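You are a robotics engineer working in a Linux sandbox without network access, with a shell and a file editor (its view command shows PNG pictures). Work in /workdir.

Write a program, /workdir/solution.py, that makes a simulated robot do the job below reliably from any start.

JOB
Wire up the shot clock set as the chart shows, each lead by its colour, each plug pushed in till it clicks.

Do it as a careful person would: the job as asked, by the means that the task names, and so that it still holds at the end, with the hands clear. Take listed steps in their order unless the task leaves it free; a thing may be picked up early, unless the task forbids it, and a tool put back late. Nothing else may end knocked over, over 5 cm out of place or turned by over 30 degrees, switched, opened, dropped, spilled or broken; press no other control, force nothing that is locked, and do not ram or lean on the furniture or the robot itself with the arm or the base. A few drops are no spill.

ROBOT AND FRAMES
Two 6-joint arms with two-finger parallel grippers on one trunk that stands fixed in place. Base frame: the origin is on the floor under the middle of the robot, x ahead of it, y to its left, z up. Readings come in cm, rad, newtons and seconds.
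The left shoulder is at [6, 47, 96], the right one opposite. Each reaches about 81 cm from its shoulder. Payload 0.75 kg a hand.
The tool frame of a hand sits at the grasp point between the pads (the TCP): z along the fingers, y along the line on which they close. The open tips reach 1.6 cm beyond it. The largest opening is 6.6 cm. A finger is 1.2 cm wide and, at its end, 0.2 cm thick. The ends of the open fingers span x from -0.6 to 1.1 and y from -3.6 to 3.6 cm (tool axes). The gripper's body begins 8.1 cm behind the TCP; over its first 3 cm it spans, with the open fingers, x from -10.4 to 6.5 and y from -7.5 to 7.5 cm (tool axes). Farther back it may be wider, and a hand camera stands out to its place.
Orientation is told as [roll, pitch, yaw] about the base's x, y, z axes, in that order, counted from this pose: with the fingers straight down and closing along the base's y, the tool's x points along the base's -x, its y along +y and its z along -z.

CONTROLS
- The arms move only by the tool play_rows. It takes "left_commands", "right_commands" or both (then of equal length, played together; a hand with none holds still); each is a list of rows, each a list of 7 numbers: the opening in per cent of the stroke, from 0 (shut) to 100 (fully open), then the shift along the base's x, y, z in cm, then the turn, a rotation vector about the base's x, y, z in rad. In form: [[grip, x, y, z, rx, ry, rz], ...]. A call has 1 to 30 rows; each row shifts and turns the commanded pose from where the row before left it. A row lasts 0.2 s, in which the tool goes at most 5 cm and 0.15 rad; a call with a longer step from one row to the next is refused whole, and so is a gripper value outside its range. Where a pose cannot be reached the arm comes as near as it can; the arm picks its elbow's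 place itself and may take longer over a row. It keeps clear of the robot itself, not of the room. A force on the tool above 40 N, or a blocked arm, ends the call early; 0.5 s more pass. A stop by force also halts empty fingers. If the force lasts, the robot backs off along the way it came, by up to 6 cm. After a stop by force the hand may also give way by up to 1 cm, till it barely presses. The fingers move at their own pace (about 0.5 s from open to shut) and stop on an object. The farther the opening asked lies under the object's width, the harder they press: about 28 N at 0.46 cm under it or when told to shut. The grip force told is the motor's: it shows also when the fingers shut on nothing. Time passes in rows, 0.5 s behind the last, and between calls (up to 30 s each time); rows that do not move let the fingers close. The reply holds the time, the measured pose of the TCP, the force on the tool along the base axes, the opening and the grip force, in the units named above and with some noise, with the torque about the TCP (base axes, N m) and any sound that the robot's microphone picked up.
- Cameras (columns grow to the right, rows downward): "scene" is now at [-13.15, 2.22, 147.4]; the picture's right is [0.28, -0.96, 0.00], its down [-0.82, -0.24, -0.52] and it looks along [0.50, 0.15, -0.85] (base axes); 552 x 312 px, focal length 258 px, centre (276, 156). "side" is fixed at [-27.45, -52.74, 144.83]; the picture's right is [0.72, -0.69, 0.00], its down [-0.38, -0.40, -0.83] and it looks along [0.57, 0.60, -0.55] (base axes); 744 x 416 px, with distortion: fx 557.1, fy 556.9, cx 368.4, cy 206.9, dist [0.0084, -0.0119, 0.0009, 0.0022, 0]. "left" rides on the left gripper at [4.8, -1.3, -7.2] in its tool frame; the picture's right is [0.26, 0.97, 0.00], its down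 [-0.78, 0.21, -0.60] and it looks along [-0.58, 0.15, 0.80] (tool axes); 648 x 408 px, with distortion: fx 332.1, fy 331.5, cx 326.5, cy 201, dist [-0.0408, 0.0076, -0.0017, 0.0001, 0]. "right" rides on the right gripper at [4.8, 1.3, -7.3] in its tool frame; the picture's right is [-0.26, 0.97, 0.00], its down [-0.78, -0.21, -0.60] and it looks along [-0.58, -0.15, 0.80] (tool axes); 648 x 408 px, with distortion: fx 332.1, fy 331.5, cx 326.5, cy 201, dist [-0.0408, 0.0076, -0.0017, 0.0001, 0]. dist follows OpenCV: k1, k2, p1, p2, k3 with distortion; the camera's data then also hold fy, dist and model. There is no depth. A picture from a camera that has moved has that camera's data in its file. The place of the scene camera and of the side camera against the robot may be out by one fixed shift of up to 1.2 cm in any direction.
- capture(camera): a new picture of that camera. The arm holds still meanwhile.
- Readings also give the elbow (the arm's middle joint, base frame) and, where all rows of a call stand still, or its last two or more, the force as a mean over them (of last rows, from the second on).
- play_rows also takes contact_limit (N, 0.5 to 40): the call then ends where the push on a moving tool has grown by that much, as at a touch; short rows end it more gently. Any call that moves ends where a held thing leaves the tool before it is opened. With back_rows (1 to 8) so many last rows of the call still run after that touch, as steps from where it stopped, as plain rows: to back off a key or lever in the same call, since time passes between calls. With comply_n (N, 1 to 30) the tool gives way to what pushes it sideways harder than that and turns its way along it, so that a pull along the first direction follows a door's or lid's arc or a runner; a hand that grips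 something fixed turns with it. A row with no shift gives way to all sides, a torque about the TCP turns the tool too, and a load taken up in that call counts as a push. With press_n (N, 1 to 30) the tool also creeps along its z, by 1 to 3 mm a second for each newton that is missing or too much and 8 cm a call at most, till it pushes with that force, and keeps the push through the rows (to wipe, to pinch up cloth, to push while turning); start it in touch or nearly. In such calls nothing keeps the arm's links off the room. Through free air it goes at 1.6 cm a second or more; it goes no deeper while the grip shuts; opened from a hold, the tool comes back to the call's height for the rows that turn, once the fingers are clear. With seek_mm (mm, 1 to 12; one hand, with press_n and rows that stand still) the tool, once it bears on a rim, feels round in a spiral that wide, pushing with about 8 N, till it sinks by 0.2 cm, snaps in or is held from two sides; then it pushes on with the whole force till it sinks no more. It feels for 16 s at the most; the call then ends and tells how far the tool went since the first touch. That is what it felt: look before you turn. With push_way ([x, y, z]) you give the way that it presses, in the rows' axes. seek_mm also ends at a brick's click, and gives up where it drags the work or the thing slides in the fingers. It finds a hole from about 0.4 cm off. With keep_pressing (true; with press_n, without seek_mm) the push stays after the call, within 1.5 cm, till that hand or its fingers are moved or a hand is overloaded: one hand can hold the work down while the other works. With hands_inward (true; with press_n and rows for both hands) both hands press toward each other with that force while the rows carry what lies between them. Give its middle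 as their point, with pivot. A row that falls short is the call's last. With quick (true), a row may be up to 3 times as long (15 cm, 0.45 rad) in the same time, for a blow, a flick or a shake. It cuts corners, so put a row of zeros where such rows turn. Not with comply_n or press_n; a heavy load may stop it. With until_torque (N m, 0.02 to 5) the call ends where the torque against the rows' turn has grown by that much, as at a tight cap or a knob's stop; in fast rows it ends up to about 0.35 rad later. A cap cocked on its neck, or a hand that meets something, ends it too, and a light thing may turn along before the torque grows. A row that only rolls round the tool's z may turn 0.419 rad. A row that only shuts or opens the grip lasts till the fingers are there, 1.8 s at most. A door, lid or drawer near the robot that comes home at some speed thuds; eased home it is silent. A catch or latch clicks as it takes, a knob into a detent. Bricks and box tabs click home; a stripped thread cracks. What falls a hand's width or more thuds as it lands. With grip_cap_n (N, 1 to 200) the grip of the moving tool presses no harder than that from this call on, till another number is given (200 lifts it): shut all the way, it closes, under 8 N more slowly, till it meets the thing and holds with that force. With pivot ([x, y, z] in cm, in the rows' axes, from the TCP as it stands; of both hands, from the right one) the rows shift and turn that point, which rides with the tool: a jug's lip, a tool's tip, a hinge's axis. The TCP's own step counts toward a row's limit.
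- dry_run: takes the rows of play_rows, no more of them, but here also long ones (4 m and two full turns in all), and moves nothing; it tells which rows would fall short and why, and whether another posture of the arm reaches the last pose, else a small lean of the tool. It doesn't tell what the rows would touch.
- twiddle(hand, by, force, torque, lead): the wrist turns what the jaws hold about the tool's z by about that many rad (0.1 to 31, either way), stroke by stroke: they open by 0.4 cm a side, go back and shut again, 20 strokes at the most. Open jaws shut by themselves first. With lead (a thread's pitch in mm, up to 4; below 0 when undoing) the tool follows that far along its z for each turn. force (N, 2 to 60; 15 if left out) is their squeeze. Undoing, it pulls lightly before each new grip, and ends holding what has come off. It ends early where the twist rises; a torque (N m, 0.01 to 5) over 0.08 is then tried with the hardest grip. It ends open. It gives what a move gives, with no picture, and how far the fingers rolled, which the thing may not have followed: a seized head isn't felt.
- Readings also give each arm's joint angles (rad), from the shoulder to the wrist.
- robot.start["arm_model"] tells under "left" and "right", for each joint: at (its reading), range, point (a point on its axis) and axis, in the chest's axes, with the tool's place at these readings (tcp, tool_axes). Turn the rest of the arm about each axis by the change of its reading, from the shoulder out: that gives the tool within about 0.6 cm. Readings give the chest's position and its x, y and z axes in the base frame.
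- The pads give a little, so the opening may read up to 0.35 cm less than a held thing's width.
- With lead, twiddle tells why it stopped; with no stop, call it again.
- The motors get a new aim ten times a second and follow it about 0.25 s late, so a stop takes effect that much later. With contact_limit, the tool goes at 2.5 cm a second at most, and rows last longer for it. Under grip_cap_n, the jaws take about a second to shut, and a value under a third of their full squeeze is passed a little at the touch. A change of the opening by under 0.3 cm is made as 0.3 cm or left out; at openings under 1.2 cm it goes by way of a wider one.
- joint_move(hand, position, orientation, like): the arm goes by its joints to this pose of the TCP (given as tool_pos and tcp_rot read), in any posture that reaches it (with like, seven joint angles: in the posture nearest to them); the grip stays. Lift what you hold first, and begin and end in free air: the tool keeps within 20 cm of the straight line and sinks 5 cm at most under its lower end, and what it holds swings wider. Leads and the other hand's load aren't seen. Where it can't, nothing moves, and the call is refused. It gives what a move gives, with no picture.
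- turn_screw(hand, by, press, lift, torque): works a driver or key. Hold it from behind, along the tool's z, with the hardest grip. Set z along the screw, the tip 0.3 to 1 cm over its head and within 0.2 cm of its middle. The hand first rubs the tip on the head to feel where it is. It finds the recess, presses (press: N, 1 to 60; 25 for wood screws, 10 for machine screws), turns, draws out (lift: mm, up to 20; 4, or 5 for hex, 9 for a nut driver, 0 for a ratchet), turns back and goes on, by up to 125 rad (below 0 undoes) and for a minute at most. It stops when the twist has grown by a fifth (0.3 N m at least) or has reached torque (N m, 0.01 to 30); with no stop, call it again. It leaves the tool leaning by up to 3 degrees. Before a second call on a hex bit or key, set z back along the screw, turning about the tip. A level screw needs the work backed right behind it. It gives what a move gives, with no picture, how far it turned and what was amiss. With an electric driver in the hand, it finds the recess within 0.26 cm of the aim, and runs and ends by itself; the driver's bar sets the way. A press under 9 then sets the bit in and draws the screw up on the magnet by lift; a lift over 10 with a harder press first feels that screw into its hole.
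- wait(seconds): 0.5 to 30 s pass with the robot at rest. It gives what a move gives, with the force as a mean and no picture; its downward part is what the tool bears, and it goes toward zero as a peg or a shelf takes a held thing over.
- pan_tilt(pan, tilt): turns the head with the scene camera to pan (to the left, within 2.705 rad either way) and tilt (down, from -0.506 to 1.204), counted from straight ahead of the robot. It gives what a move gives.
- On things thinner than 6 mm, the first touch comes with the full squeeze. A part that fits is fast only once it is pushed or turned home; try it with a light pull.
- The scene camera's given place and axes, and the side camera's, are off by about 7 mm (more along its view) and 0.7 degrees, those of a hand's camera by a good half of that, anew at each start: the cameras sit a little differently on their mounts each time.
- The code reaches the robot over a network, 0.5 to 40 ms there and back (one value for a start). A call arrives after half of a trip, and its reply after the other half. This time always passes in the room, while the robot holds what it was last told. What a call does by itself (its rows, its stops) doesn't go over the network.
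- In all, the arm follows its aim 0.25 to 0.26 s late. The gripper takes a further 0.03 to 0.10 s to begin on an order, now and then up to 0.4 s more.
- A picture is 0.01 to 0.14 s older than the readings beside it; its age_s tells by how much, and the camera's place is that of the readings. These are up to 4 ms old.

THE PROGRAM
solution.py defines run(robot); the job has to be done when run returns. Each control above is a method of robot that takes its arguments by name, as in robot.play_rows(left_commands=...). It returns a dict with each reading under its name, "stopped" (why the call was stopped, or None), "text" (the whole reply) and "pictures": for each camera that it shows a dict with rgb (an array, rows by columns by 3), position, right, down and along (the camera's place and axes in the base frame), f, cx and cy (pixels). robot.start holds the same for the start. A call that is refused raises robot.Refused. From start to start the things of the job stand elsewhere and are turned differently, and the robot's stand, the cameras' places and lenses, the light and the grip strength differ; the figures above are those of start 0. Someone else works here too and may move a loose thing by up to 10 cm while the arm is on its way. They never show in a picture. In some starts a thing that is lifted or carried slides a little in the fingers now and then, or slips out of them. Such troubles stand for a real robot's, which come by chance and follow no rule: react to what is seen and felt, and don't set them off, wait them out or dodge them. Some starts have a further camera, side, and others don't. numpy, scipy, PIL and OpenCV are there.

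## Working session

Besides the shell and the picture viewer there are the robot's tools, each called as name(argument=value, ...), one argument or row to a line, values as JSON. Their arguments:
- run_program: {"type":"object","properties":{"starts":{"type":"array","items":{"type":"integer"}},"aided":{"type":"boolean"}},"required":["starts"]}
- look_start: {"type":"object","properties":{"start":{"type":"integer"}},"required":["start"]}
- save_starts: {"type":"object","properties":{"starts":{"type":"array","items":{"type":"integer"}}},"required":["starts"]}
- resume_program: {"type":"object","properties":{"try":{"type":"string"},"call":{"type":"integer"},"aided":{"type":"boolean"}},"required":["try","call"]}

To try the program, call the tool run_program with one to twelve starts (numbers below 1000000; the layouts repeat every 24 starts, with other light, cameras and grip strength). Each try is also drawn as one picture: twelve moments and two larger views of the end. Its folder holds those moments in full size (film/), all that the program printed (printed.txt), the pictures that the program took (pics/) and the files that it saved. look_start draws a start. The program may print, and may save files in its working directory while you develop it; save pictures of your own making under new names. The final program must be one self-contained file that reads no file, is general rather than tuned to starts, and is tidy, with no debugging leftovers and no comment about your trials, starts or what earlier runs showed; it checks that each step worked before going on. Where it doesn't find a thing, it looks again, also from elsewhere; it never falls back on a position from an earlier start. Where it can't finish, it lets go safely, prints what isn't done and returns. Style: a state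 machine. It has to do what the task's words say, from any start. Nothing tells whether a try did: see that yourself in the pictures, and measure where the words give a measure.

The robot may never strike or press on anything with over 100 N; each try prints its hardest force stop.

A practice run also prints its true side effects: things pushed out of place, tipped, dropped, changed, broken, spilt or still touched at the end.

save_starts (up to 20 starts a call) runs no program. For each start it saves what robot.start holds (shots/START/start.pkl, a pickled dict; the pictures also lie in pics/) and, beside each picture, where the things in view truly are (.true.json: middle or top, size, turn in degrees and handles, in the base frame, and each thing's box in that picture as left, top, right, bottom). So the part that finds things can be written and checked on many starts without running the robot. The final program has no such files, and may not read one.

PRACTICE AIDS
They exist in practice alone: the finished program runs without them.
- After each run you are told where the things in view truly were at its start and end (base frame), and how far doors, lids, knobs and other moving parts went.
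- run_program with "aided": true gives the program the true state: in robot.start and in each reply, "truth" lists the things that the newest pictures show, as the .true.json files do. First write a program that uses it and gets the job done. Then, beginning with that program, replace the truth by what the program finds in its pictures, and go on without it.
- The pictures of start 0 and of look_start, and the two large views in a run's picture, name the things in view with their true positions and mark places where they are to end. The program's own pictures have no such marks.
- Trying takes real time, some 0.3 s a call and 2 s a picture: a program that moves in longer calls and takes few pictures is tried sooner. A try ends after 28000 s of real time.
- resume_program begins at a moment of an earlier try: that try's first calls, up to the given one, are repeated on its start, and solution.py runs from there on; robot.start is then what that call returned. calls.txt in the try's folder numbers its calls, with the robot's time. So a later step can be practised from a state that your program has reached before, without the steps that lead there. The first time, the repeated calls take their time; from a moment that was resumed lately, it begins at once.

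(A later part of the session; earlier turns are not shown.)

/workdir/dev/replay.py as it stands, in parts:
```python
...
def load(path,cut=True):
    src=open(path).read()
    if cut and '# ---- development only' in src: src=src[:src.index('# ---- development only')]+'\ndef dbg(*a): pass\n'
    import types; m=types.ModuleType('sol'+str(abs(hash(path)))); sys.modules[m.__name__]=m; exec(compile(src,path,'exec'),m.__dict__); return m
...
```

```bash
cd /workdir && cat dev/exp8.py dev/e1.py dev/replay.py dev/show.py dev/truth.py dev/h1.py
```

```text
FORCES=(15,18); SPEED=4.9
RS=('arrow INPUT','possession arrow'); LS=('horn INPUT','game horn')
def run(robot):
    sv=Survey(); L=Arm(robot,'left',sv); R=Arm(robot,'right',sv)
    R.move(pose((34,-34,100),hand_axes(0,0))); L.move(pose((30,48,104),hand_axes(0,0)))
    robot.pan_tilt(pan=0.1,tilt=0.85)
    v=View(robot.capture(camera='scene')['pictures']['scene']); sv.restart(find_horn(v))
    for A,p in ((L,(32,40,94)),(R,(32,-20,94))):
        A.move(pose(p,hand_axes(0,-15))); v=A.look(); A.mount=fit_mount([v],A.opening,A.nominal_mount)
    def obs(A):
        v=A.look(); k=sv.observe(A,v,v.fingers); v.marks=k; return v
    for A,views in ((L,[(-15,29,93,0,5),(-11,12,83,15,25),(-13,6,88,-15,10),(-11,31,82,0,28)]),(R,[(-15,-16,93,0,5),(-11,-7,82,0,28),(-13,-8,88,25,10),(-11,-27,83,0,28)])):
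        for x,y,z,yaw,t in views:
            g=sv.frame@pose((x,y,z),hand_axes(yaw,t)); A.move(g); obs(A)
        A.move(pose((32,30 if A is L else -30,95),hand_axes(0,0)))
    def hid(v): return v.fingers|v.outline([apply(sv.frame,box_corners(*b)) for b in DEVICES.values()],grow=3)
    for A,colours,z0,over,sock,dev in ((R,['white'],74.7,(38,-10,94),*RS),(L,['yellow','blue'],73.7,(34,38,94),*LS)):
        A.set_opening(6.6); A.move(pose(over,hand_axes(0,-30))); v=A.look()
        P=[(c,p) for c in colours for p in find_plugs(v,c,z0,hid(v))]
        P=[(c,p) for c,p in P if abs(yaw_of(p)-90)<30 and apply(inverse(sv.frame),p[:3,3])[0]<(-10 if A is L else -5) and p[0,3]>26]
        if not P: dbg('none'); continue
        colour,p=max(P,key=lambda p:p[1][1,3]); A.set_opening(3.0)
        def grasp(p):
            ax=hand_axes(yaw_of(p),30); return pose(apply(p,[-1.9,0,0])-ax@[.305,0,1.2],ax)
        g=grasp(p); A.move(shifted(g,[0,0,14]),shifted(g,[0,0,6])); v1=A.look()
        p,q=fit_plug([(v1,v1.pose)],colour,p,LYING_SPREAD,reaches=(16,8,5,3,2,2)); g=grasp(p)
        A.move(shifted(g,[0,0,3])); A.creep(shifted(g,[0,0,2.2]),1); v2=A.look()
        p,q=fit_plug([(v1,v1.pose),(v2,v2.pose)],colour,p,LYING_SPREAD); g=grasp(p)
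        for h in (1.4,.8,.35,0): A.creep(shifted(g,[0,0,h]))
        A.set_opening(0); dbg('closed',A.opening,A.reply[A.side+'_grip_force'])
        hold=inverse(A.tool)@p; hold[1,3]=0; HS=np.array([.3,.08,.3,.4,.1,.04])
        def refit(v):
            h,q=fit_plug([(v,A.mount)],colour,hold,HS); dbg('  hold',h[:3,3],_eul(h),round(q,2)); return h
        hold=refit(A.look())
        A.move(shifted(g,[0,0,6])); hold=refit(A.look())
        def at(d,off=(0,0)):
            s=sv.socket(sock)@pose((-3-d,*off)); h=hold.copy()
            x=hold[:3,0]; y=unit(np.array([0,1,0])-x*x[1]); h[:3,:3]=np.c_[x,y,np.cross(x,y)]
            return s@inverse(h)
        def tip(): return apply(inverse(sv.socket(sock))@A.tool@hold,[3,0,0])
        A.move(shifted(at(6),[0,0,3]),at(5),at(3.5))
        for d in (2.8,2.1,1.5,1.0,.6,.35):
            A.creep(at(d),1 if d>2.5 else .7)
            if d in (2.1,1.0,.35): v=obs(A); dbg(' marks',len(v.marks)); hold=refit(v)
        K=np.array([58,265,260,70,180,60.])*100
        way=sv.frame[:3,0]; F0=A.force.copy(); lag=A.aim-A.wanted+.5*(A.wanted-A.joints); f=0
        def devpos(): return next((t['centre'][:2]+[t['yaw']] for t in A.reply['truth'] if t['name']==dev),[0,0,0])
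        D0=np.array(devpos())
        def aim(d,f,up=0.0):
            q=A.chain.solve(shifted(at(-d),[0,0,up]),A.joints+A.offsets)[0]; J=A.chain.jacobian(q)[1]
            return q-A.offsets+lag+J[:3].T@way*f/K
        def rep(t):
            dbg(' push',sock,t,tip(),(A.force-F0).round(0),devpos()-D0,A.reply.get('heard') or ''); return A.reply.get('heard')
        for k in range(8):
            d=tip()[0]
            if d>.4: break
            A.steer([aim(min(d+.4,.7) if k<2 else d+.15,(0,1.5,4,6,8,8,8,8)[k],.04)],.6); rep('dock')
        else: dbg('no dock')
        for F in FORCES:
            A.steer([aim(tip()[0],F),aim(3.05,F)],SPEED)
            if rep(F): break
            A.steer([aim(tip()[0],0)],5); rep('relax')
        refit(A.look())
        A.steer([A.joints+A.bias],3); A.set_opening(3.0); obs(A); A.move(shifted(A.tool,[-3,0,4])); obs(A)
        A.move(shifted(A.tool,[-8,0,8]))
        A.move(pose((32,30 if A is L else -30,95),hand_axes(0,0)))

RESUME=('015_start1',95)
FF=10.5; ADV=.15; RANGE=(5,30)
def trial(A,aim,tip,rep,refit,hold,way,sv,sock,at,lag,K,F0,**kw):
    def truedepth():
        T=A.reply['truth']; p=[t for t in T if t['name'].endswith(' plug') and t['centre'][2]>76 and t['centre'][1]>20]; h=[t for t in T if t['name']=='game horn']
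        return (round(8-(h[0]['centre'][0]-p[0]['centre'][0]),1),p[0]['tilt'],h[0]['tilt'],h[0]['centre'][2]) if p and h else None
    FR=np.radians([.14,.62,.43,.2,.22,.2])
    def q_of(d,roll,q):
        m=sv.socket(sock); return A.chain.solve(m@pose((0,0,0),heading(0,0,roll))@inverse(m)@at(-d),q)[0]
    q=A.joints+A.offsets
    bias=lag-FR*np.sign(q_of(1,0,q)-q_of(0,0,q)); bias[[3,5]]=np.radians([.6,-.3]); bias[4]=np.radians(.25); bias[0]=0; dbg(' push bias',np.degrees(bias))
    A.look()
    def stroke(r0,r1,d0,d1,f):
        q=q_of(d0,r0,A.joints+A.offsets); aims=[]
        for s in np.linspace(0,1,6)[1:]:
            q0=q; q=q_of(d0+(d1-d0)*s,r0+(r1-r0)*s,q); J=A.chain.jacobian(q)[1]
            extra=-A.offsets+bias+FR*np.tanh((q-q0)/.001)+J[:3].T@way*f/K
            if not aims: aims.append(q0+extra)
            aims.append(q+extra)
        A.steer(aims,1)
    stroke(0,RANGE[0],tip()[0],1.2,3); rep(('in',truedepth()))
    stroke(RANGE[0],RANGE[1],tip()[0],1.95,4); rep(('in',truedepth()))
    for k in range(14):
        d=tip()[0]; r=RANGE[::-1] if k%2==0 else RANGE
        stroke(*r,d,d+ADV,FF)
        if rep((r[1],truedepth())): break
    A.look(); r0=r[1]
    for k in range(3):
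        r1=35-r0; d=tip()[0]; stroke(r0,r1,d,d+.1,8); rep(('after',r1,truedepth(),A.opening,A.reply['left_torque'])); A.look(); r0=r1
    def pull(f):
        q=q_of(tip()[0]-.05,r0,A.joints+A.offsets); J=A.chain.jacobian(q)[1]
        A.steer([q-A.offsets+bias+FR*np.sign(q_of(2,r0,q)-q_of(3,r0,q))+J[:3].T@way*f/K],1); rep(('pull',f,truedepth()))
    for f in (0,-4,-8,-11,-14,-17): pull(f)
    for k in range(4):
        r1=35-r0; d=tip()[0]; stroke(r0,r1,d,d-.15,-9); rep(('twistout',r1,truedepth())); r0=r1
    A.look()
import pickle,sys,importlib.util,numpy as np,cv2,os
sys.path.insert(0,'/workdir')
np.set_printoptions(precision=2,suppress=True,linewidth=220)
def load(path,cut=True):
    src=open(path).read()
    if cut and '# ---- development only' in src: src=src[:src.index('# ---- development only')]+'\ndef dbg(*a): pass\n'
    import types; m=types.ModuleType('sol'+str(abs(hash(path)))); sys.modules[m.__name__]=m; exec(compile(src,path,'exec'),m.__dict__); return m
class Fake:
    class Refused(Exception): pass
    def __init__(s,d): s.start,s.calls=pickle.load(open(d+'/calls.pkl','rb')); s.i=0
    def __getattr__(s,n):
        def f(**k):
            m,kk,e=s.calls[s.i]; s.i+=1; assert m==n,(s.i,m,n)
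            e=dict(e)
            if 'pictures' in e: e['pictures']={c:{**p,'rgb':cv2.imdecode(p['rgb'],1)} for c,p in e['pictures'].items()}
            return e
        return f
def overlay(S,view,camera,img=None,sc=4,col=(0,255,0)):
    c=S.contour(view,camera); allp=np.vstack([v[1] for v in c.values()]+[view.project([[0,0,0]],camera)])
    mid=((allp.min(0)+allp.max(0))/2).round().astype(int); h=max(45,int(np.ptp(allp,axis=0).max()/2+12)); sc=360/(2*h)
    M=np.array([[-sc,0,180+sc*mid[0]],[0,-sc,180+sc*mid[1]]])
    im=cv2.warpAffine(view.rgb[...,::-1].astype(np.uint8),M,(360,360),flags=cv2.INTER_CUBIC)
    for p in allp[:-1]: cv2.circle(im,tuple((16*(M@[*p,1])).round().astype(int)),12,col,-1,cv2.LINE_AA,4)
    return im
def sheet(ims,cols,out='/workdir/dev/a.png'):
    ims=list(ims)
    while len(ims)%cols: ims.append(ims[0]*0)
    cv2.imwrite(out,np.vstack([np.hstack(ims[j:j+cols]) for j in range(0,len(ims),cols)]))
def views(S,d):
    st,calls=pickle.load(open(d+'/calls.pkl','rb')); V={}
    for k,m in pickle.load(open(d+'/views.pkl','rb')).items():
        v=S.View.__new__(S.View); v.__dict__.update(m); v.rgb=cv2.imdecode(calls[k-1][2]['pictures'][m['side']]['rgb'],1).astype(np.float32)
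        v.fingers=v.outline(S.finger_solids(v.opening),v.mount,grow=2); V[k]=v
    return V
import sys,pickle,cv2,numpy as np
# usage: show.py rundir cols scale [x0,y0,x1,y1] call numbers or ranges a-b (all captures in it)
d,cols,sc=sys.argv[1],int(sys.argv[2]),float(sys.argv[3]); a=sys.argv[4:]; box=None
if ',' in a[0]: box=list(map(int,a.pop(0).split(',')))
st,calls=pickle.load(open(d+'/calls.pkl','rb')); ims=[]
for t in a:
    lo,hi=(map(int,t.split('-')) if '-' in t else (int(t),int(t)))
    for k in range(lo,min(hi,len(calls))+1):
        if calls[k-1][0]!='capture': continue
        for c,p in calls[k-1][2]['pictures'].items():
            im=cv2.imdecode(p['rgb'],1)[...,::-1]
            if c in('left','right'): im=im[::-1,::-1]
            im=cv2.resize(np.ascontiguousarray(im),(648,408))
            if box: im=im[box[1]:box[3],box[0]:box[2]]
            im=cv2.resize(im,None,fx=sc,fy=sc,interpolation=cv2.INTER_CUBIC if sc>1 else cv2.INTER_AREA)
            cv2.putText(im,'%d %s'%(k,c),(5,15),0,0.5,(0,255,255),1); ims.append(im)
while len(ims)%cols: ims.append(ims[0]*0)
cv2.imwrite('/workdir/dev/a.png',np.vstack([np.hstack(ims[j:j+cols]) for j in range(0,len(ims),cols)]))
import sys,pickle
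st,calls=pickle.load(open(sys.argv[1]+'/calls.pkl','rb')); last={}
for i,(n,k,r) in enumerate([('start',{},st)]+calls):
    T=r.get('truth') or []
    out=[]
    for t in T:
        if 'lead' in t['name']: continue
        key=(tuple(t['centre']),t.get('tilt'),t.get('yaw') if 'plug' not in t['name'] else 0)
        if key not in last.setdefault(t['name'],[])[-2:] : out.append('%s %s y%s t%s'%(t['name'],t['centre'],t.get('yaw'),t.get('tilt'))); last[t['name']].append(key)
    if out: print(i,'; '.join(out))
import pickle,numpy as np,sys
sys.path.insert(0,'dev')
from replay import *
S=load('solution.py'); ims=[]
HS=np.array([.3,.08,.3,.4,.1,.04])
def H(x,z,roll=180,p=-30): return S.pose((x,0,z),S.heading(180,p,roll))
for d,ks,c,h in (('runs/009_start3',(41,47),'white',H(-1.3,1.95)),('runs/015_start1',(81,83,87),'blue',H(-1.38,2.14)),('runs/009_start3',(127,133,139),'red',H(-1.3,2.1))):
    V=views(S,d)
    for k in ks:
        v=V[k]; f,q=S.fit_plug([(v,v.mount)],c,h,HS); print(k,f[:3,3],q,{n:len(x[0]) for n,x in S.contour(v,S.inverse(f)@v.mount).items()})
        v.rgb=255*(v.rgb/255)**.6
        ims.append(overlay(S,v,S.inverse(f)@v.mount))
sheet(ims,4)
```

```bash
cd /workdir && cat dev/s1.py dev/s2.py; ls runs; ls shots/0 runs/024 | head -40; cat shots/0/pics/*scene.true.json | head -120
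```

```text
import pickle,numpy as np,sys,time,glob
sys.path.insert(0,'dev')
from replay import *
open('/tmp/s.py','w').write(''.join(open(f).read() for f in sorted(glob.glob('src/[1-5]*.py')))+'\n# ---- development only')
S=load('/tmp/s.py')
for d in sys.argv[1:]:
    st,calls=pickle.load(open(d+'/calls.pkl','rb')); V=views(S,d); sv=S.Survey()
    sc=[c for c in calls if c[0]=='capture' and c[1]['camera']=='scene'][0][2]['pictures']['scene']
    sv.restart(S.find_horn(S.View({**sc,'rgb':cv2.imdecode(sc['rgb'],1)})))
    class A: pass
    for i,(k,v) in enumerate(V.items()):
        if i<2: continue
        v.light=v.rgb[...,1:].mean(2); a=A(); a.side=v.side; a.mount=v.mount; a.chain=S.Chain(st['arm_model'][v.side],np.array(st['chest position']))
        if i>=10 and (v.pose[0,2]<.6): continue
        t=time.time(); seen=sv.observe(a,v,v.fingers,widely=i<10)
        print(k,v.side,'%.1fs'%(time.time()-t),' '.join('%s:%d'%(s.split()[1][:3],n) for s,n in seen.items()),'|',sv.state[:3],np.degrees(sv.state[3:6]),np.degrees(sv.state[sv.JOINTS[v.side]]).round(1),'old',v.frame[:2,3])
import pickle,numpy as np,sys,time,glob
sys.path.insert(0,'dev')
from replay import *
from scipy.optimize import least_squares
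open('/tmp/s.py','w').write(''.join(open(f).read() for f in sorted(glob.glob('src/[1-5]*.py')))+'\n# ---- development only')
S=load('/tmp/s.py'); data=[]
for d in sys.argv[1:]:
    st,calls=pickle.load(open(d+'/calls.pkl','rb')); V=views(S,d); sv=S.Survey()
    sc=[c for c in calls if c[0]=='capture' and c[1]['camera']=='scene'][0][2]['pictures']['scene']
    sv.restart(S.find_horn(S.View({**sc,'rgb':cv2.imdecode(sc['rgb'],1)})))
    class A: pass
    obs=[]
    for i,(k,v) in enumerate(list(V.items())[2:10]):
        v.light=v.rgb[...,1:].mean(2); a=A(); a.side=v.side; a.mount=v.mount; a.chain=S.Chain(st['arm_model'][v.side],np.array(st['chest position']))
        sv.observe(a,v,v.fingers,widely=True); cam=S.inverse(sv.frame())@v.pose
        L=[(m[0],m[1],px) for l in sv.labels.values() for m in l.marks for f,px in [l.match(v,cam,v.fingers,m,.2,1.0)] if f>.7]
        obs.append((a,v,np.array([(0,y,z) for y,z,_ in L]),np.array([p for *_,p in L])))
    data.append((sv,obs))
def fit(dx,dz,pitch):
    tot=0; P=[]
    for sv,obs in data:
        def res(x):
            s=np.r_[x[:18],np.zeros(12)]; r=[]; F=S.inverse(sv.frame(None,s))
            for i,(a,v,pts,px) in enumerate(obs):
                cam=F@S.nudged(a.chain.forward(v.joints+s[sv.JOINTS[a.side]]),x[18+6*i:24+6*i])@a.mount
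                p=pts+np.outer(pts[:,2]<77,[dx,0,dz]); r.append(S.soften((v.project(p,cam)-px).ravel()/.3))
            return np.r_[np.concatenate(r),x[2:5]/[.15,.004,pitch],x[6:18]/sv.JOINT_SPREAD,x[18:]/np.tile(sv.PLAY,8)]
        f=least_squares(res,np.r_[sv.state[:18],np.zeros(48)],x_scale='jac',max_nfev=6); tot+=2*f.cost; P.append(np.degrees(f.x[4]))
    return round(tot),np.round(P,2)
for dx,dz in ((0,0),(.03,0),(.06,0),(0,.03),(.03,-.02),(.06,-.03)): print(dx,dz,fit(dx,dz,.001)[0],fit(dx,dz,.03),flush=True)
003_start3
004_start1
004_start10
004_start16
004_start3
004_start7
005_start29
005_start3
005_start32
005_start37
006_start3
007_start3
008_start3
009_start3
010_start3
011_start3
012_start3
013_start3
014_start1
014_start3
014_start5
014_start7
014_start9
015_start1
015_start5
015_start7
015_start9
016_start1
017_start1
017_start9
018_start1
019_start1
020_start1
021_start1
022_start1
023_start1
024_start1
shots/0:
pics
start.pkl
{"time_s": 0.0, "things": [{"name": "blue lead", "centre": [30.7, 30.5, 73.5], "corners": [[27.4, 19.5, 73.6], [31.7, 19.2, 73.2], [34.3, 43.8, 73.7], [30.3, 44.0, 73.7]], "top_z": 74.0, "box": [202, 125, 272, 159]}, {"name": "blue plug", "centre": [30.4, 47.3, 73.7], "size": [1.4, 1.4, 7.0], "yaw": 26.0, "tilt": 90, "foot_top_z": [73.0, 74.4], "box": [184, 128, 202, 135]}, {"name": "blue plug", "centre": [34.4, 47.1, 73.7], "size": [1.4, 1.4, 7.0], "yaw": -22.0, "tilt": 90, "foot_top_z": [73.0, 74.4], "box": [190, 120, 208, 126]}, {"name": "red lead", "centre": [23.5, 20.9, 73.4], "corners": [[20.0, 10.0, 73.5], [24.2, 9.6, 73.2], [27.3, 34.2, 73.7], [23.3, 34.4, 73.7]], "top_z": 73.7, "box": [219, 147, 293, 179]}, {"name": "red plug", "centre": [23.5, 37.7, 73.7], "size": [1.4, 1.4, 7.0], "yaw": 7.0, "tilt": 90, "foot_top_z": [73.0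, 74.4], "box": [201, 150, 219, 158]}, {"name": "red plug", "centre": [27.5, 37.5, 73.7], "size": [1.4, 1.4, 7.0], "yaw": -2.0, "tilt": 90, "foot_top_z": [73.0, 74.5], "box": [206, 141, 225, 148]}, {"name": "yellow lead", "centre": [34.4, 20.3, 73.6], "corners": [[30.3, 9.6, 73.9], [34.5, 9.1, 73.3], [37.9, 34.3, 73.7], [37.9, 34.3, 73.7]], "top_z": 74.0, "box": [236, 123, 303, 159]}, {"name": "yellow plug", "centre": [39.9, 34.1, 73.8], "size": [1.4, 1.4, 7.0], "yaw": -51.0, "tilt": 87, "foot_top_z": [72.8, 74.7], "box": [232, 114, 244, 125]}, {"name": "yellow plug", "centre": [38.0, 37.6, 73.7], "size": [1.4, 1.4, 7.0], "yaw": 74.0, "tilt": 91, "foot_top_z": [73.0, 74.5], "box": [218, 118, 236, 125]}, {"name": "white lead", "centre": [30.7, -20.2, 74.3], "corners": [[27.8, -29.2, 74.3], [32.6, -29.5, 74.3], [34.9, -8.9, 74.8], [27.9, -8.5, 75.1]], "top_z": 75.1, "box": [353, 159, 425, 198]}, {"name": "white plug", "centre": [35.1, -5.6, 74.8], "size": [1.4, 1.4, 7.0], "yaw": -3.0, "tilt": 90, "foot_top_z": [74.0, 75.5], "box": [335, 152, 357, 160]}, {"name": "possession arrow", "centre": [50.8, -25.8, 79.8], "size": [16.0, 9.0, 11.5], "yaw": -87.0, "tilt": 0, "foot_top_z": [74.0, 85.5], "box": [387, 98, 456, 149]}, {"name": "game horn", "centre": [47.8, 37.1, 79.8], "size": [11.0, 9.0, 11.5], "yaw": -87.0, "tilt": 0, "foot_top_z": [74.0, 85.5], "box": [215, 68, 254, 113]}, {"name": "shot clock", "centre": [48.6, 21.2, 80.8], "size": [16.0, 9.0, 13.5], "yaw": -87.0, "tilt": 0, "foot_top_z": [74.0, 87.5], "box": [252, 69, 306, 122]}, {"name": "hand switch board", "centre": [30.9, -17.4, 73.5], "size": [36.0, 15.0, 1.0], "yaw": -93.0, "tilt": 0, "foot_top_z": [73.0, 74.0], "box": [318, 143, 442, 219]}]}ls: cannot access 'runs/024': No such file or directory
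```

View /workdir/start0/pics/000_scene.png

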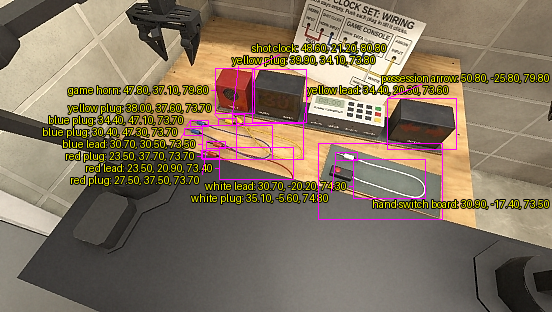

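```bash
cd /workdir && python3 dev/show.py runs/015_start1 3 0.75 1-140 && ls runs/015_start1 && head -c 2500 runs/015_start1/calls.txt
```

```text
calls.pkl
calls.txt
film
film.png
log.txt
pics
printed.txt
solution.py
views.pkl
1 3.4 s play_rows
2 5.2 s play_rows
3 6.3 s pan_tilt
4 6.3 s capture
5 8.0 s play_rows
6 8.1 s capture
7 10.0 s play_rows
8 10.0 s capture
9 11.8 s play_rows
10 11.8 s capture
11 14.4 s play_rows
12 14.4 s capture
13 16.3 s play_rows
14 16.3 s capture
15 19.1 s play_rows
16 19.1 s capture
17 21.2 s play_rows
18 22.5 s play_rows
19 22.6 s capture
20 25.0 s play_rows
21 25.0 s capture
22 26.9 s play_rows
23 26.9 s capture
24 29.3 s play_rows
25 29.3 s capture
26 31.2 s play_rows
27 32.1 s play_rows
28 34.2 s play_rows
29 34.2 s capture
30 35.5 s play_rows
31 39.9 s play_rows
32 39.9 s capture
33 40.9 s play_rows
34 42.0 s play_rows
35 42.0 s capture
36 43.3 s play_rows
37 44.2 s play_rows
38 45.2 s play_rows
39 46.1 s play_rows
40 47.2 s play_rows
41 47.2 s capture
42 48.6 s play_rows
43 48.7 s capture
44 53.0 s play_rows
45 54.4 s play_rows
46 55.5 s play_rows
47 55.5 s capture
48 57.2 s play_rows
49 58.2 s play_rows
50 58.2 s capture
51 59.8 s play_rows
52 60.7 s play_rows
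53 60.8 s capture
54 62.4 s play_rows
55 63.3 s play_rows
56 64.2 s play_rows
57 65.2 s play_rows
58 66.3 s play_rows
59 66.3 s capture
60 67.5 s play_rows
61 69.9 s play_rows
62 69.9 s capture
63 71.4 s play_rows
64 71.4 s capture
65 73.2 s play_rows
66 74.7 s play_rows
67 75.6 s play_rows
68 77.3 s play_rows
69 77.3 s capture
70 78.7 s play_rows
71 82.4 s play_rows
72 82.4 s capture
73 83.5 s play_rows
74 84.6 s play_rows
75 84.6 s capture
76 85.9 s play_rows
77 86.8 s play_rows
78 87.8 s play_rows
79 88.8 s play_rows
80 89.9 s play_rows
81 89.9 s capture
82 91.6 s play_rows
83 91.7 s capture
84 95.1 s play_rows
85 96.2 s play_rows
86 97.4 s play_rows
87 97.4 s capture
88 98.7 s play_rows
89 99.6 s play_rows
90 99.6 s capture
91 100.9 s play_rows
92 101.8 s play_rows
93 101.8 s capture
94 103.1 s play_rows
95 104.0 s play_rows
96 105.1 s play_rows
97 106.0 s play_rows
98 107.2 s play_rows
99 108.1 s play_rows
100 108.1 s capture
101 109.1 s play_rows
102 110.2 s play_rows
103 110.2 s capture
104 111.7 s play_rows
105 111.7 s capture
106 113.5 s play_rows
107 115.2 s play_rows
```

View /workdir/dev/a.png

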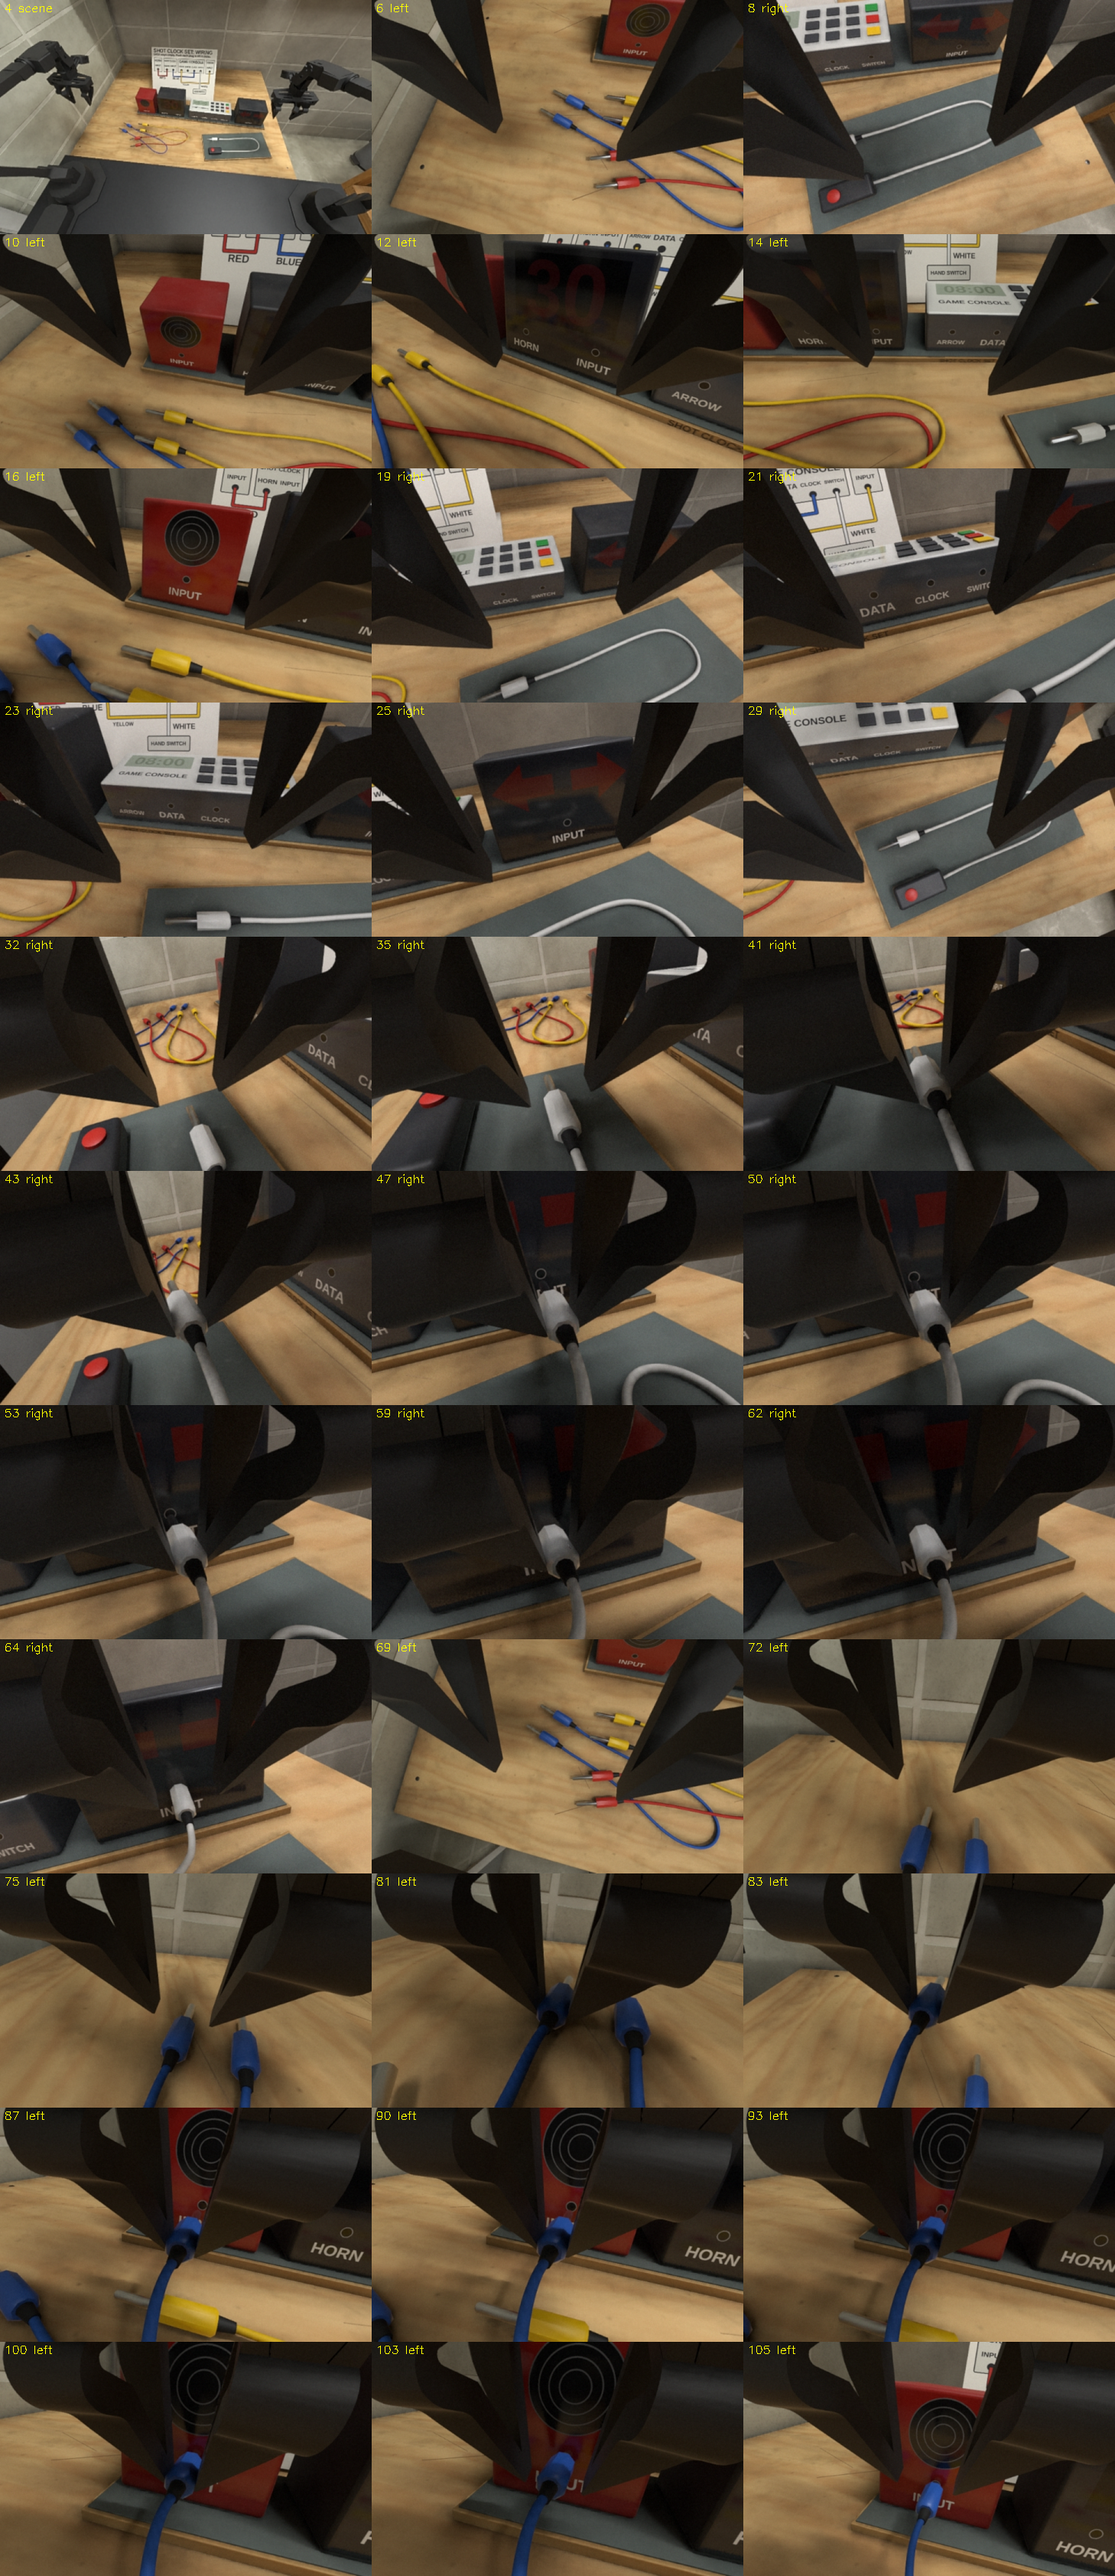

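```bash
cd /workdir && python3 -c "
import pickle,numpy as np
np.set_printoptions(precision=3,suppress=True,linewidth=200)
for s in (0,5):
  st=pickle.load(open('shots/%d/start.pkl'%s,'rb'))
  for side in ('left','right')[:2-(s>0)]:
    m=st['arm_model'][side]
    for k,v in m.items(): print(side,k,np.array(v).tolist())
  print(st['chest position'],st['chest axes'])
"; cat runs/023_start1/log.txt | tail -32
```

```text
left at [0.31974, -0.40108, 0.0, 1.89979, 0.00244, 1.65562, 0.31922]
left range [[-3.05433, 3.05433], [-1.81514, 1.22173], [0.0, 0.0], [0.03491, 3.10669], [-3.05433, 3.05433], [-1.8326, 2.19911], [-3.05433, 3.05433]]
left point [[6.0, 47.0, -4.8], [6.0, 47.0, 0.0], [6.0, 47.0, 0.0], [0.09, 48.96, 29.94], [19.02, 42.69, 31.38], [28.49, 39.55, 32.1], [28.36, 39.57, 21.63]]
left axis [[0.0, 0.0, -1.0], [0.3143, 0.9493, 0.0], [0.0, 0.0, 0.0], [0.3143, 0.9493, 0.0], [-0.9469, 0.3135, -0.0719], [0.3145, 0.9493, -0.0025], [0.013, -0.0016, 0.9999]]
left slides [False, False, False, False, False, False, False]
left tcp [28.24, 39.59, 12.13]
left tool_axes [[-0.9999, -0.0001, 0.0122], [0.0, 1.0, 0.0016], [-0.0122, 0.0016, -0.9999]]
right at [0.00244, -0.06667, 0.0, 1.73451, 0.00209, 1.49103, 0.00035]
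right range [[-3.05433, 3.05433], [-1.81514, 1.22173], [0.0, 0.0], [0.03491, 3.10669], [-3.05433, 3.05433], [-1.8326, 2.19911], [-3.05433, 3.05433]]
right point [[6.0, -47.0, -4.81], [6.0, -47.0, 0.0], [6.0, -47.0, 0.0], [9.94, -46.99, 30.33], [29.85, -46.94, 28.39], [39.8, -46.92, 27.43], [39.62, -46.89, 16.95]]
right axis [[0.0, 0.0, 1.0], [-0.0025, 1.0, 0.0], [0.0, 0.0, 0.0], [-0.0025, 1.0, 0.0], [0.9953, 0.0025, -0.0968], [-0.0023, 1.0, 0.0022], [-0.0173, 0.0021, -0.9998]]
right slides [False, False, False, False, False, False, False]
right tcp [39.46, -46.87, 7.45]
right tool_axes [[-0.9999, -0.0012, 0.0165], [-0.0011, 1.0, 0.0021], [-0.0165, 0.0021, -0.9999]]
[-0.01, -0.0, 96.0] [[1.0, 0.0, 0.0], [0.0, 1.0, 0.0], [0.0, 0.0, 1.0]]
left at [0.52988, -0.20246, 0.0, 1.66627, 0.00314, 1.68983, 0.53023]
left range [[-3.05433, 3.05433], [-1.81514, 1.22173], [0.0, 0.0], [0.03491, 3.10669], [-3.05433, 3.05433], [-1.8326, 2.19911], [-3.05433, 3.05433]]
left point [[6.0, 47.0, -4.81], [6.0, 47.0, 0.0], [6.0, 47.0, 0.0], [5.83, 47.1, 30.58], [22.98, 37.05, 32.72], [31.56, 32.02, 33.79], [31.44, 32.06, 23.32]]
left axis [[0.0, 0.0, -1.0], [0.5055, 0.8628, 0.0], [0.0, 0.0, 0.0], [0.5055, 0.8628, 0.0], [-0.8579, 0.5026, -0.1069], [0.5058, 0.8627, -0.0032], [0.0119, -0.0033, 0.9999]]
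left slides [False, False, False, False, False, False, False]
left tcp [31.33, 32.09, 13.82]
left tool_axes [[-0.9999, -0.0007, 0.0111], [-0.0007, 1.0, 0.0033], [-0.0111, 0.0033, -0.9999]]
[0.01, 0.0, 96.0] [[1.0, 0.0, 0.0], [0.0, 1.0, 0.0], [0.0, 0.0, 1.0]]
#58  push arrow INPUT 15 [ 3.09 -0.11  0.05] [-21.  -1.   6.] [ 0.1 -0.1  0. ] snap
#59   hold [-1.38 -0.02  2.06] [-179.52  -29.58 -179.63] 0.57
#69       cand blue 1.56 1.0 [43.2  42.68 73.67] 67
#69       cand blue 1.45 1.0 [39.47 44.15 73.63] 68
#80 closed 1.34 26.5
#81   hold [-1.35 -0.01  2.16] [ 178.45  -30.59 -179.75] 0.05
#83   hold [-1.35 -0.01  2.16] [ 172.45  -30.39 -179.77] 0.1
#87  marks 6
#87   hold [-1.4   0.01  2.14] [-179.35  -29.48  179.95] 0.73
#90  marks 6
#90   hold [-1.37 -0.    2.11] [-179.74  -29.69 -179.92] 0.7
#93  marks 6
#93   hold [-1.38 -0.    2.11] [-179.32  -29.61 -179.98] 0.73
#94  push horn INPUT dock [-0.02  0.    0.05] [-1. -2.  1.] [0. 0. 0.] 
#95  push horn INPUT dock [ 0.48 -0.01  0.08] [-2. -2.  1.] [0. 0. 0.] 
#95  push bias [ 0.   -0.12 -0.69  0.6   0.25 -0.3 ]
#97  push horn INPUT ('in', (1.1, 90, 0, 79.8)) [ 1.18 -0.02  0.05] [-8.  2.  3.] [0. 0. 0.] 
#98  push horn INPUT ('in', (1.8, 90, 0, 79.8)) [ 1.83 -0.03  0.05] [-10.   3.   2.] [0. 0. 0.] 
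#99  push horn INPUT (5, (1.9, 91, 0, 79.8)) [ 2.   -0.01  0.04] [ 4. -9. -9.] [0.1 0.  0. ] 
#100  push horn INPUT (30, (2.0, 91, 0, 79.8)) [ 2.09 -0.05  0.03] [-10.   2.   1.] [0.1 0.  0. ] 
#101  push horn INPUT (5, (2.1, 91, 0, 79.8)) [ 2.18 -0.02  0.01] [ 3. -8. -7.] [0.1 0.  0. ] 
#102  push horn INPUT (30, (2.2, 90, 0, 79.8)) [ 2.29 -0.02  0.04] [-9.  2.  2.] [0.1 0.  0. ] 
#103  push horn INPUT (5, (2.3, 91, 0, 79.8)) [ 2.41 -0.    0.02] [ 4. -8. -8.] [0.1 0.  0. ] 
#104  push horn INPUT (30, (2.3, 91, 0, 79.8)) [ 2.49 -0.03  0.02] [-9.  2. -0.] [0.2 0.  0. ] 
#105  push horn INPUT (5, (2.4, 91, 0, 79.8)) [ 2.58 -0.01  0.  ] [ 3. -8. -8.] [0.2 0.  0. ] 
#106  push horn INPUT (30, (2.4, 90, 0, 79.8)) [ 2.74 -0.04  0.07] [-9.  1. -1.] [0.3 0.  0. ] 
#107  push horn INPUT (5, (2.5, 90, 0, 79.8)) [ 2.86 -0.02  0.04] [ 6. -9. -8.] [0.3 0.  0. ] 
#108  push horn INPUT (30, (2.6, 90, 0, 79.8)) [ 2.96 -0.08  0.04] [-10.   2.   2.] [0.3 0.  0. ] 
#109  push horn INPUT (5, (2.8, 90, 0, 79.8)) [ 3.08 -0.01  0.04] [ 4. -8. -8.] [0.3 0.  0. ] 
#110  push horn INPUT (30, (2.8, 90, 0, 79.8)) [ 3.19 -0.06  0.06] [-10.   2.   2.] [0.3 0.  0. ] 
#111 HEARD snap
#111  push horn INPUT (5, (2.9, 90, 0, 79.8)) [ 3.27 -0.02  0.03] [  7.  -8. -12.] [0.4 0.  0. ] snap
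```

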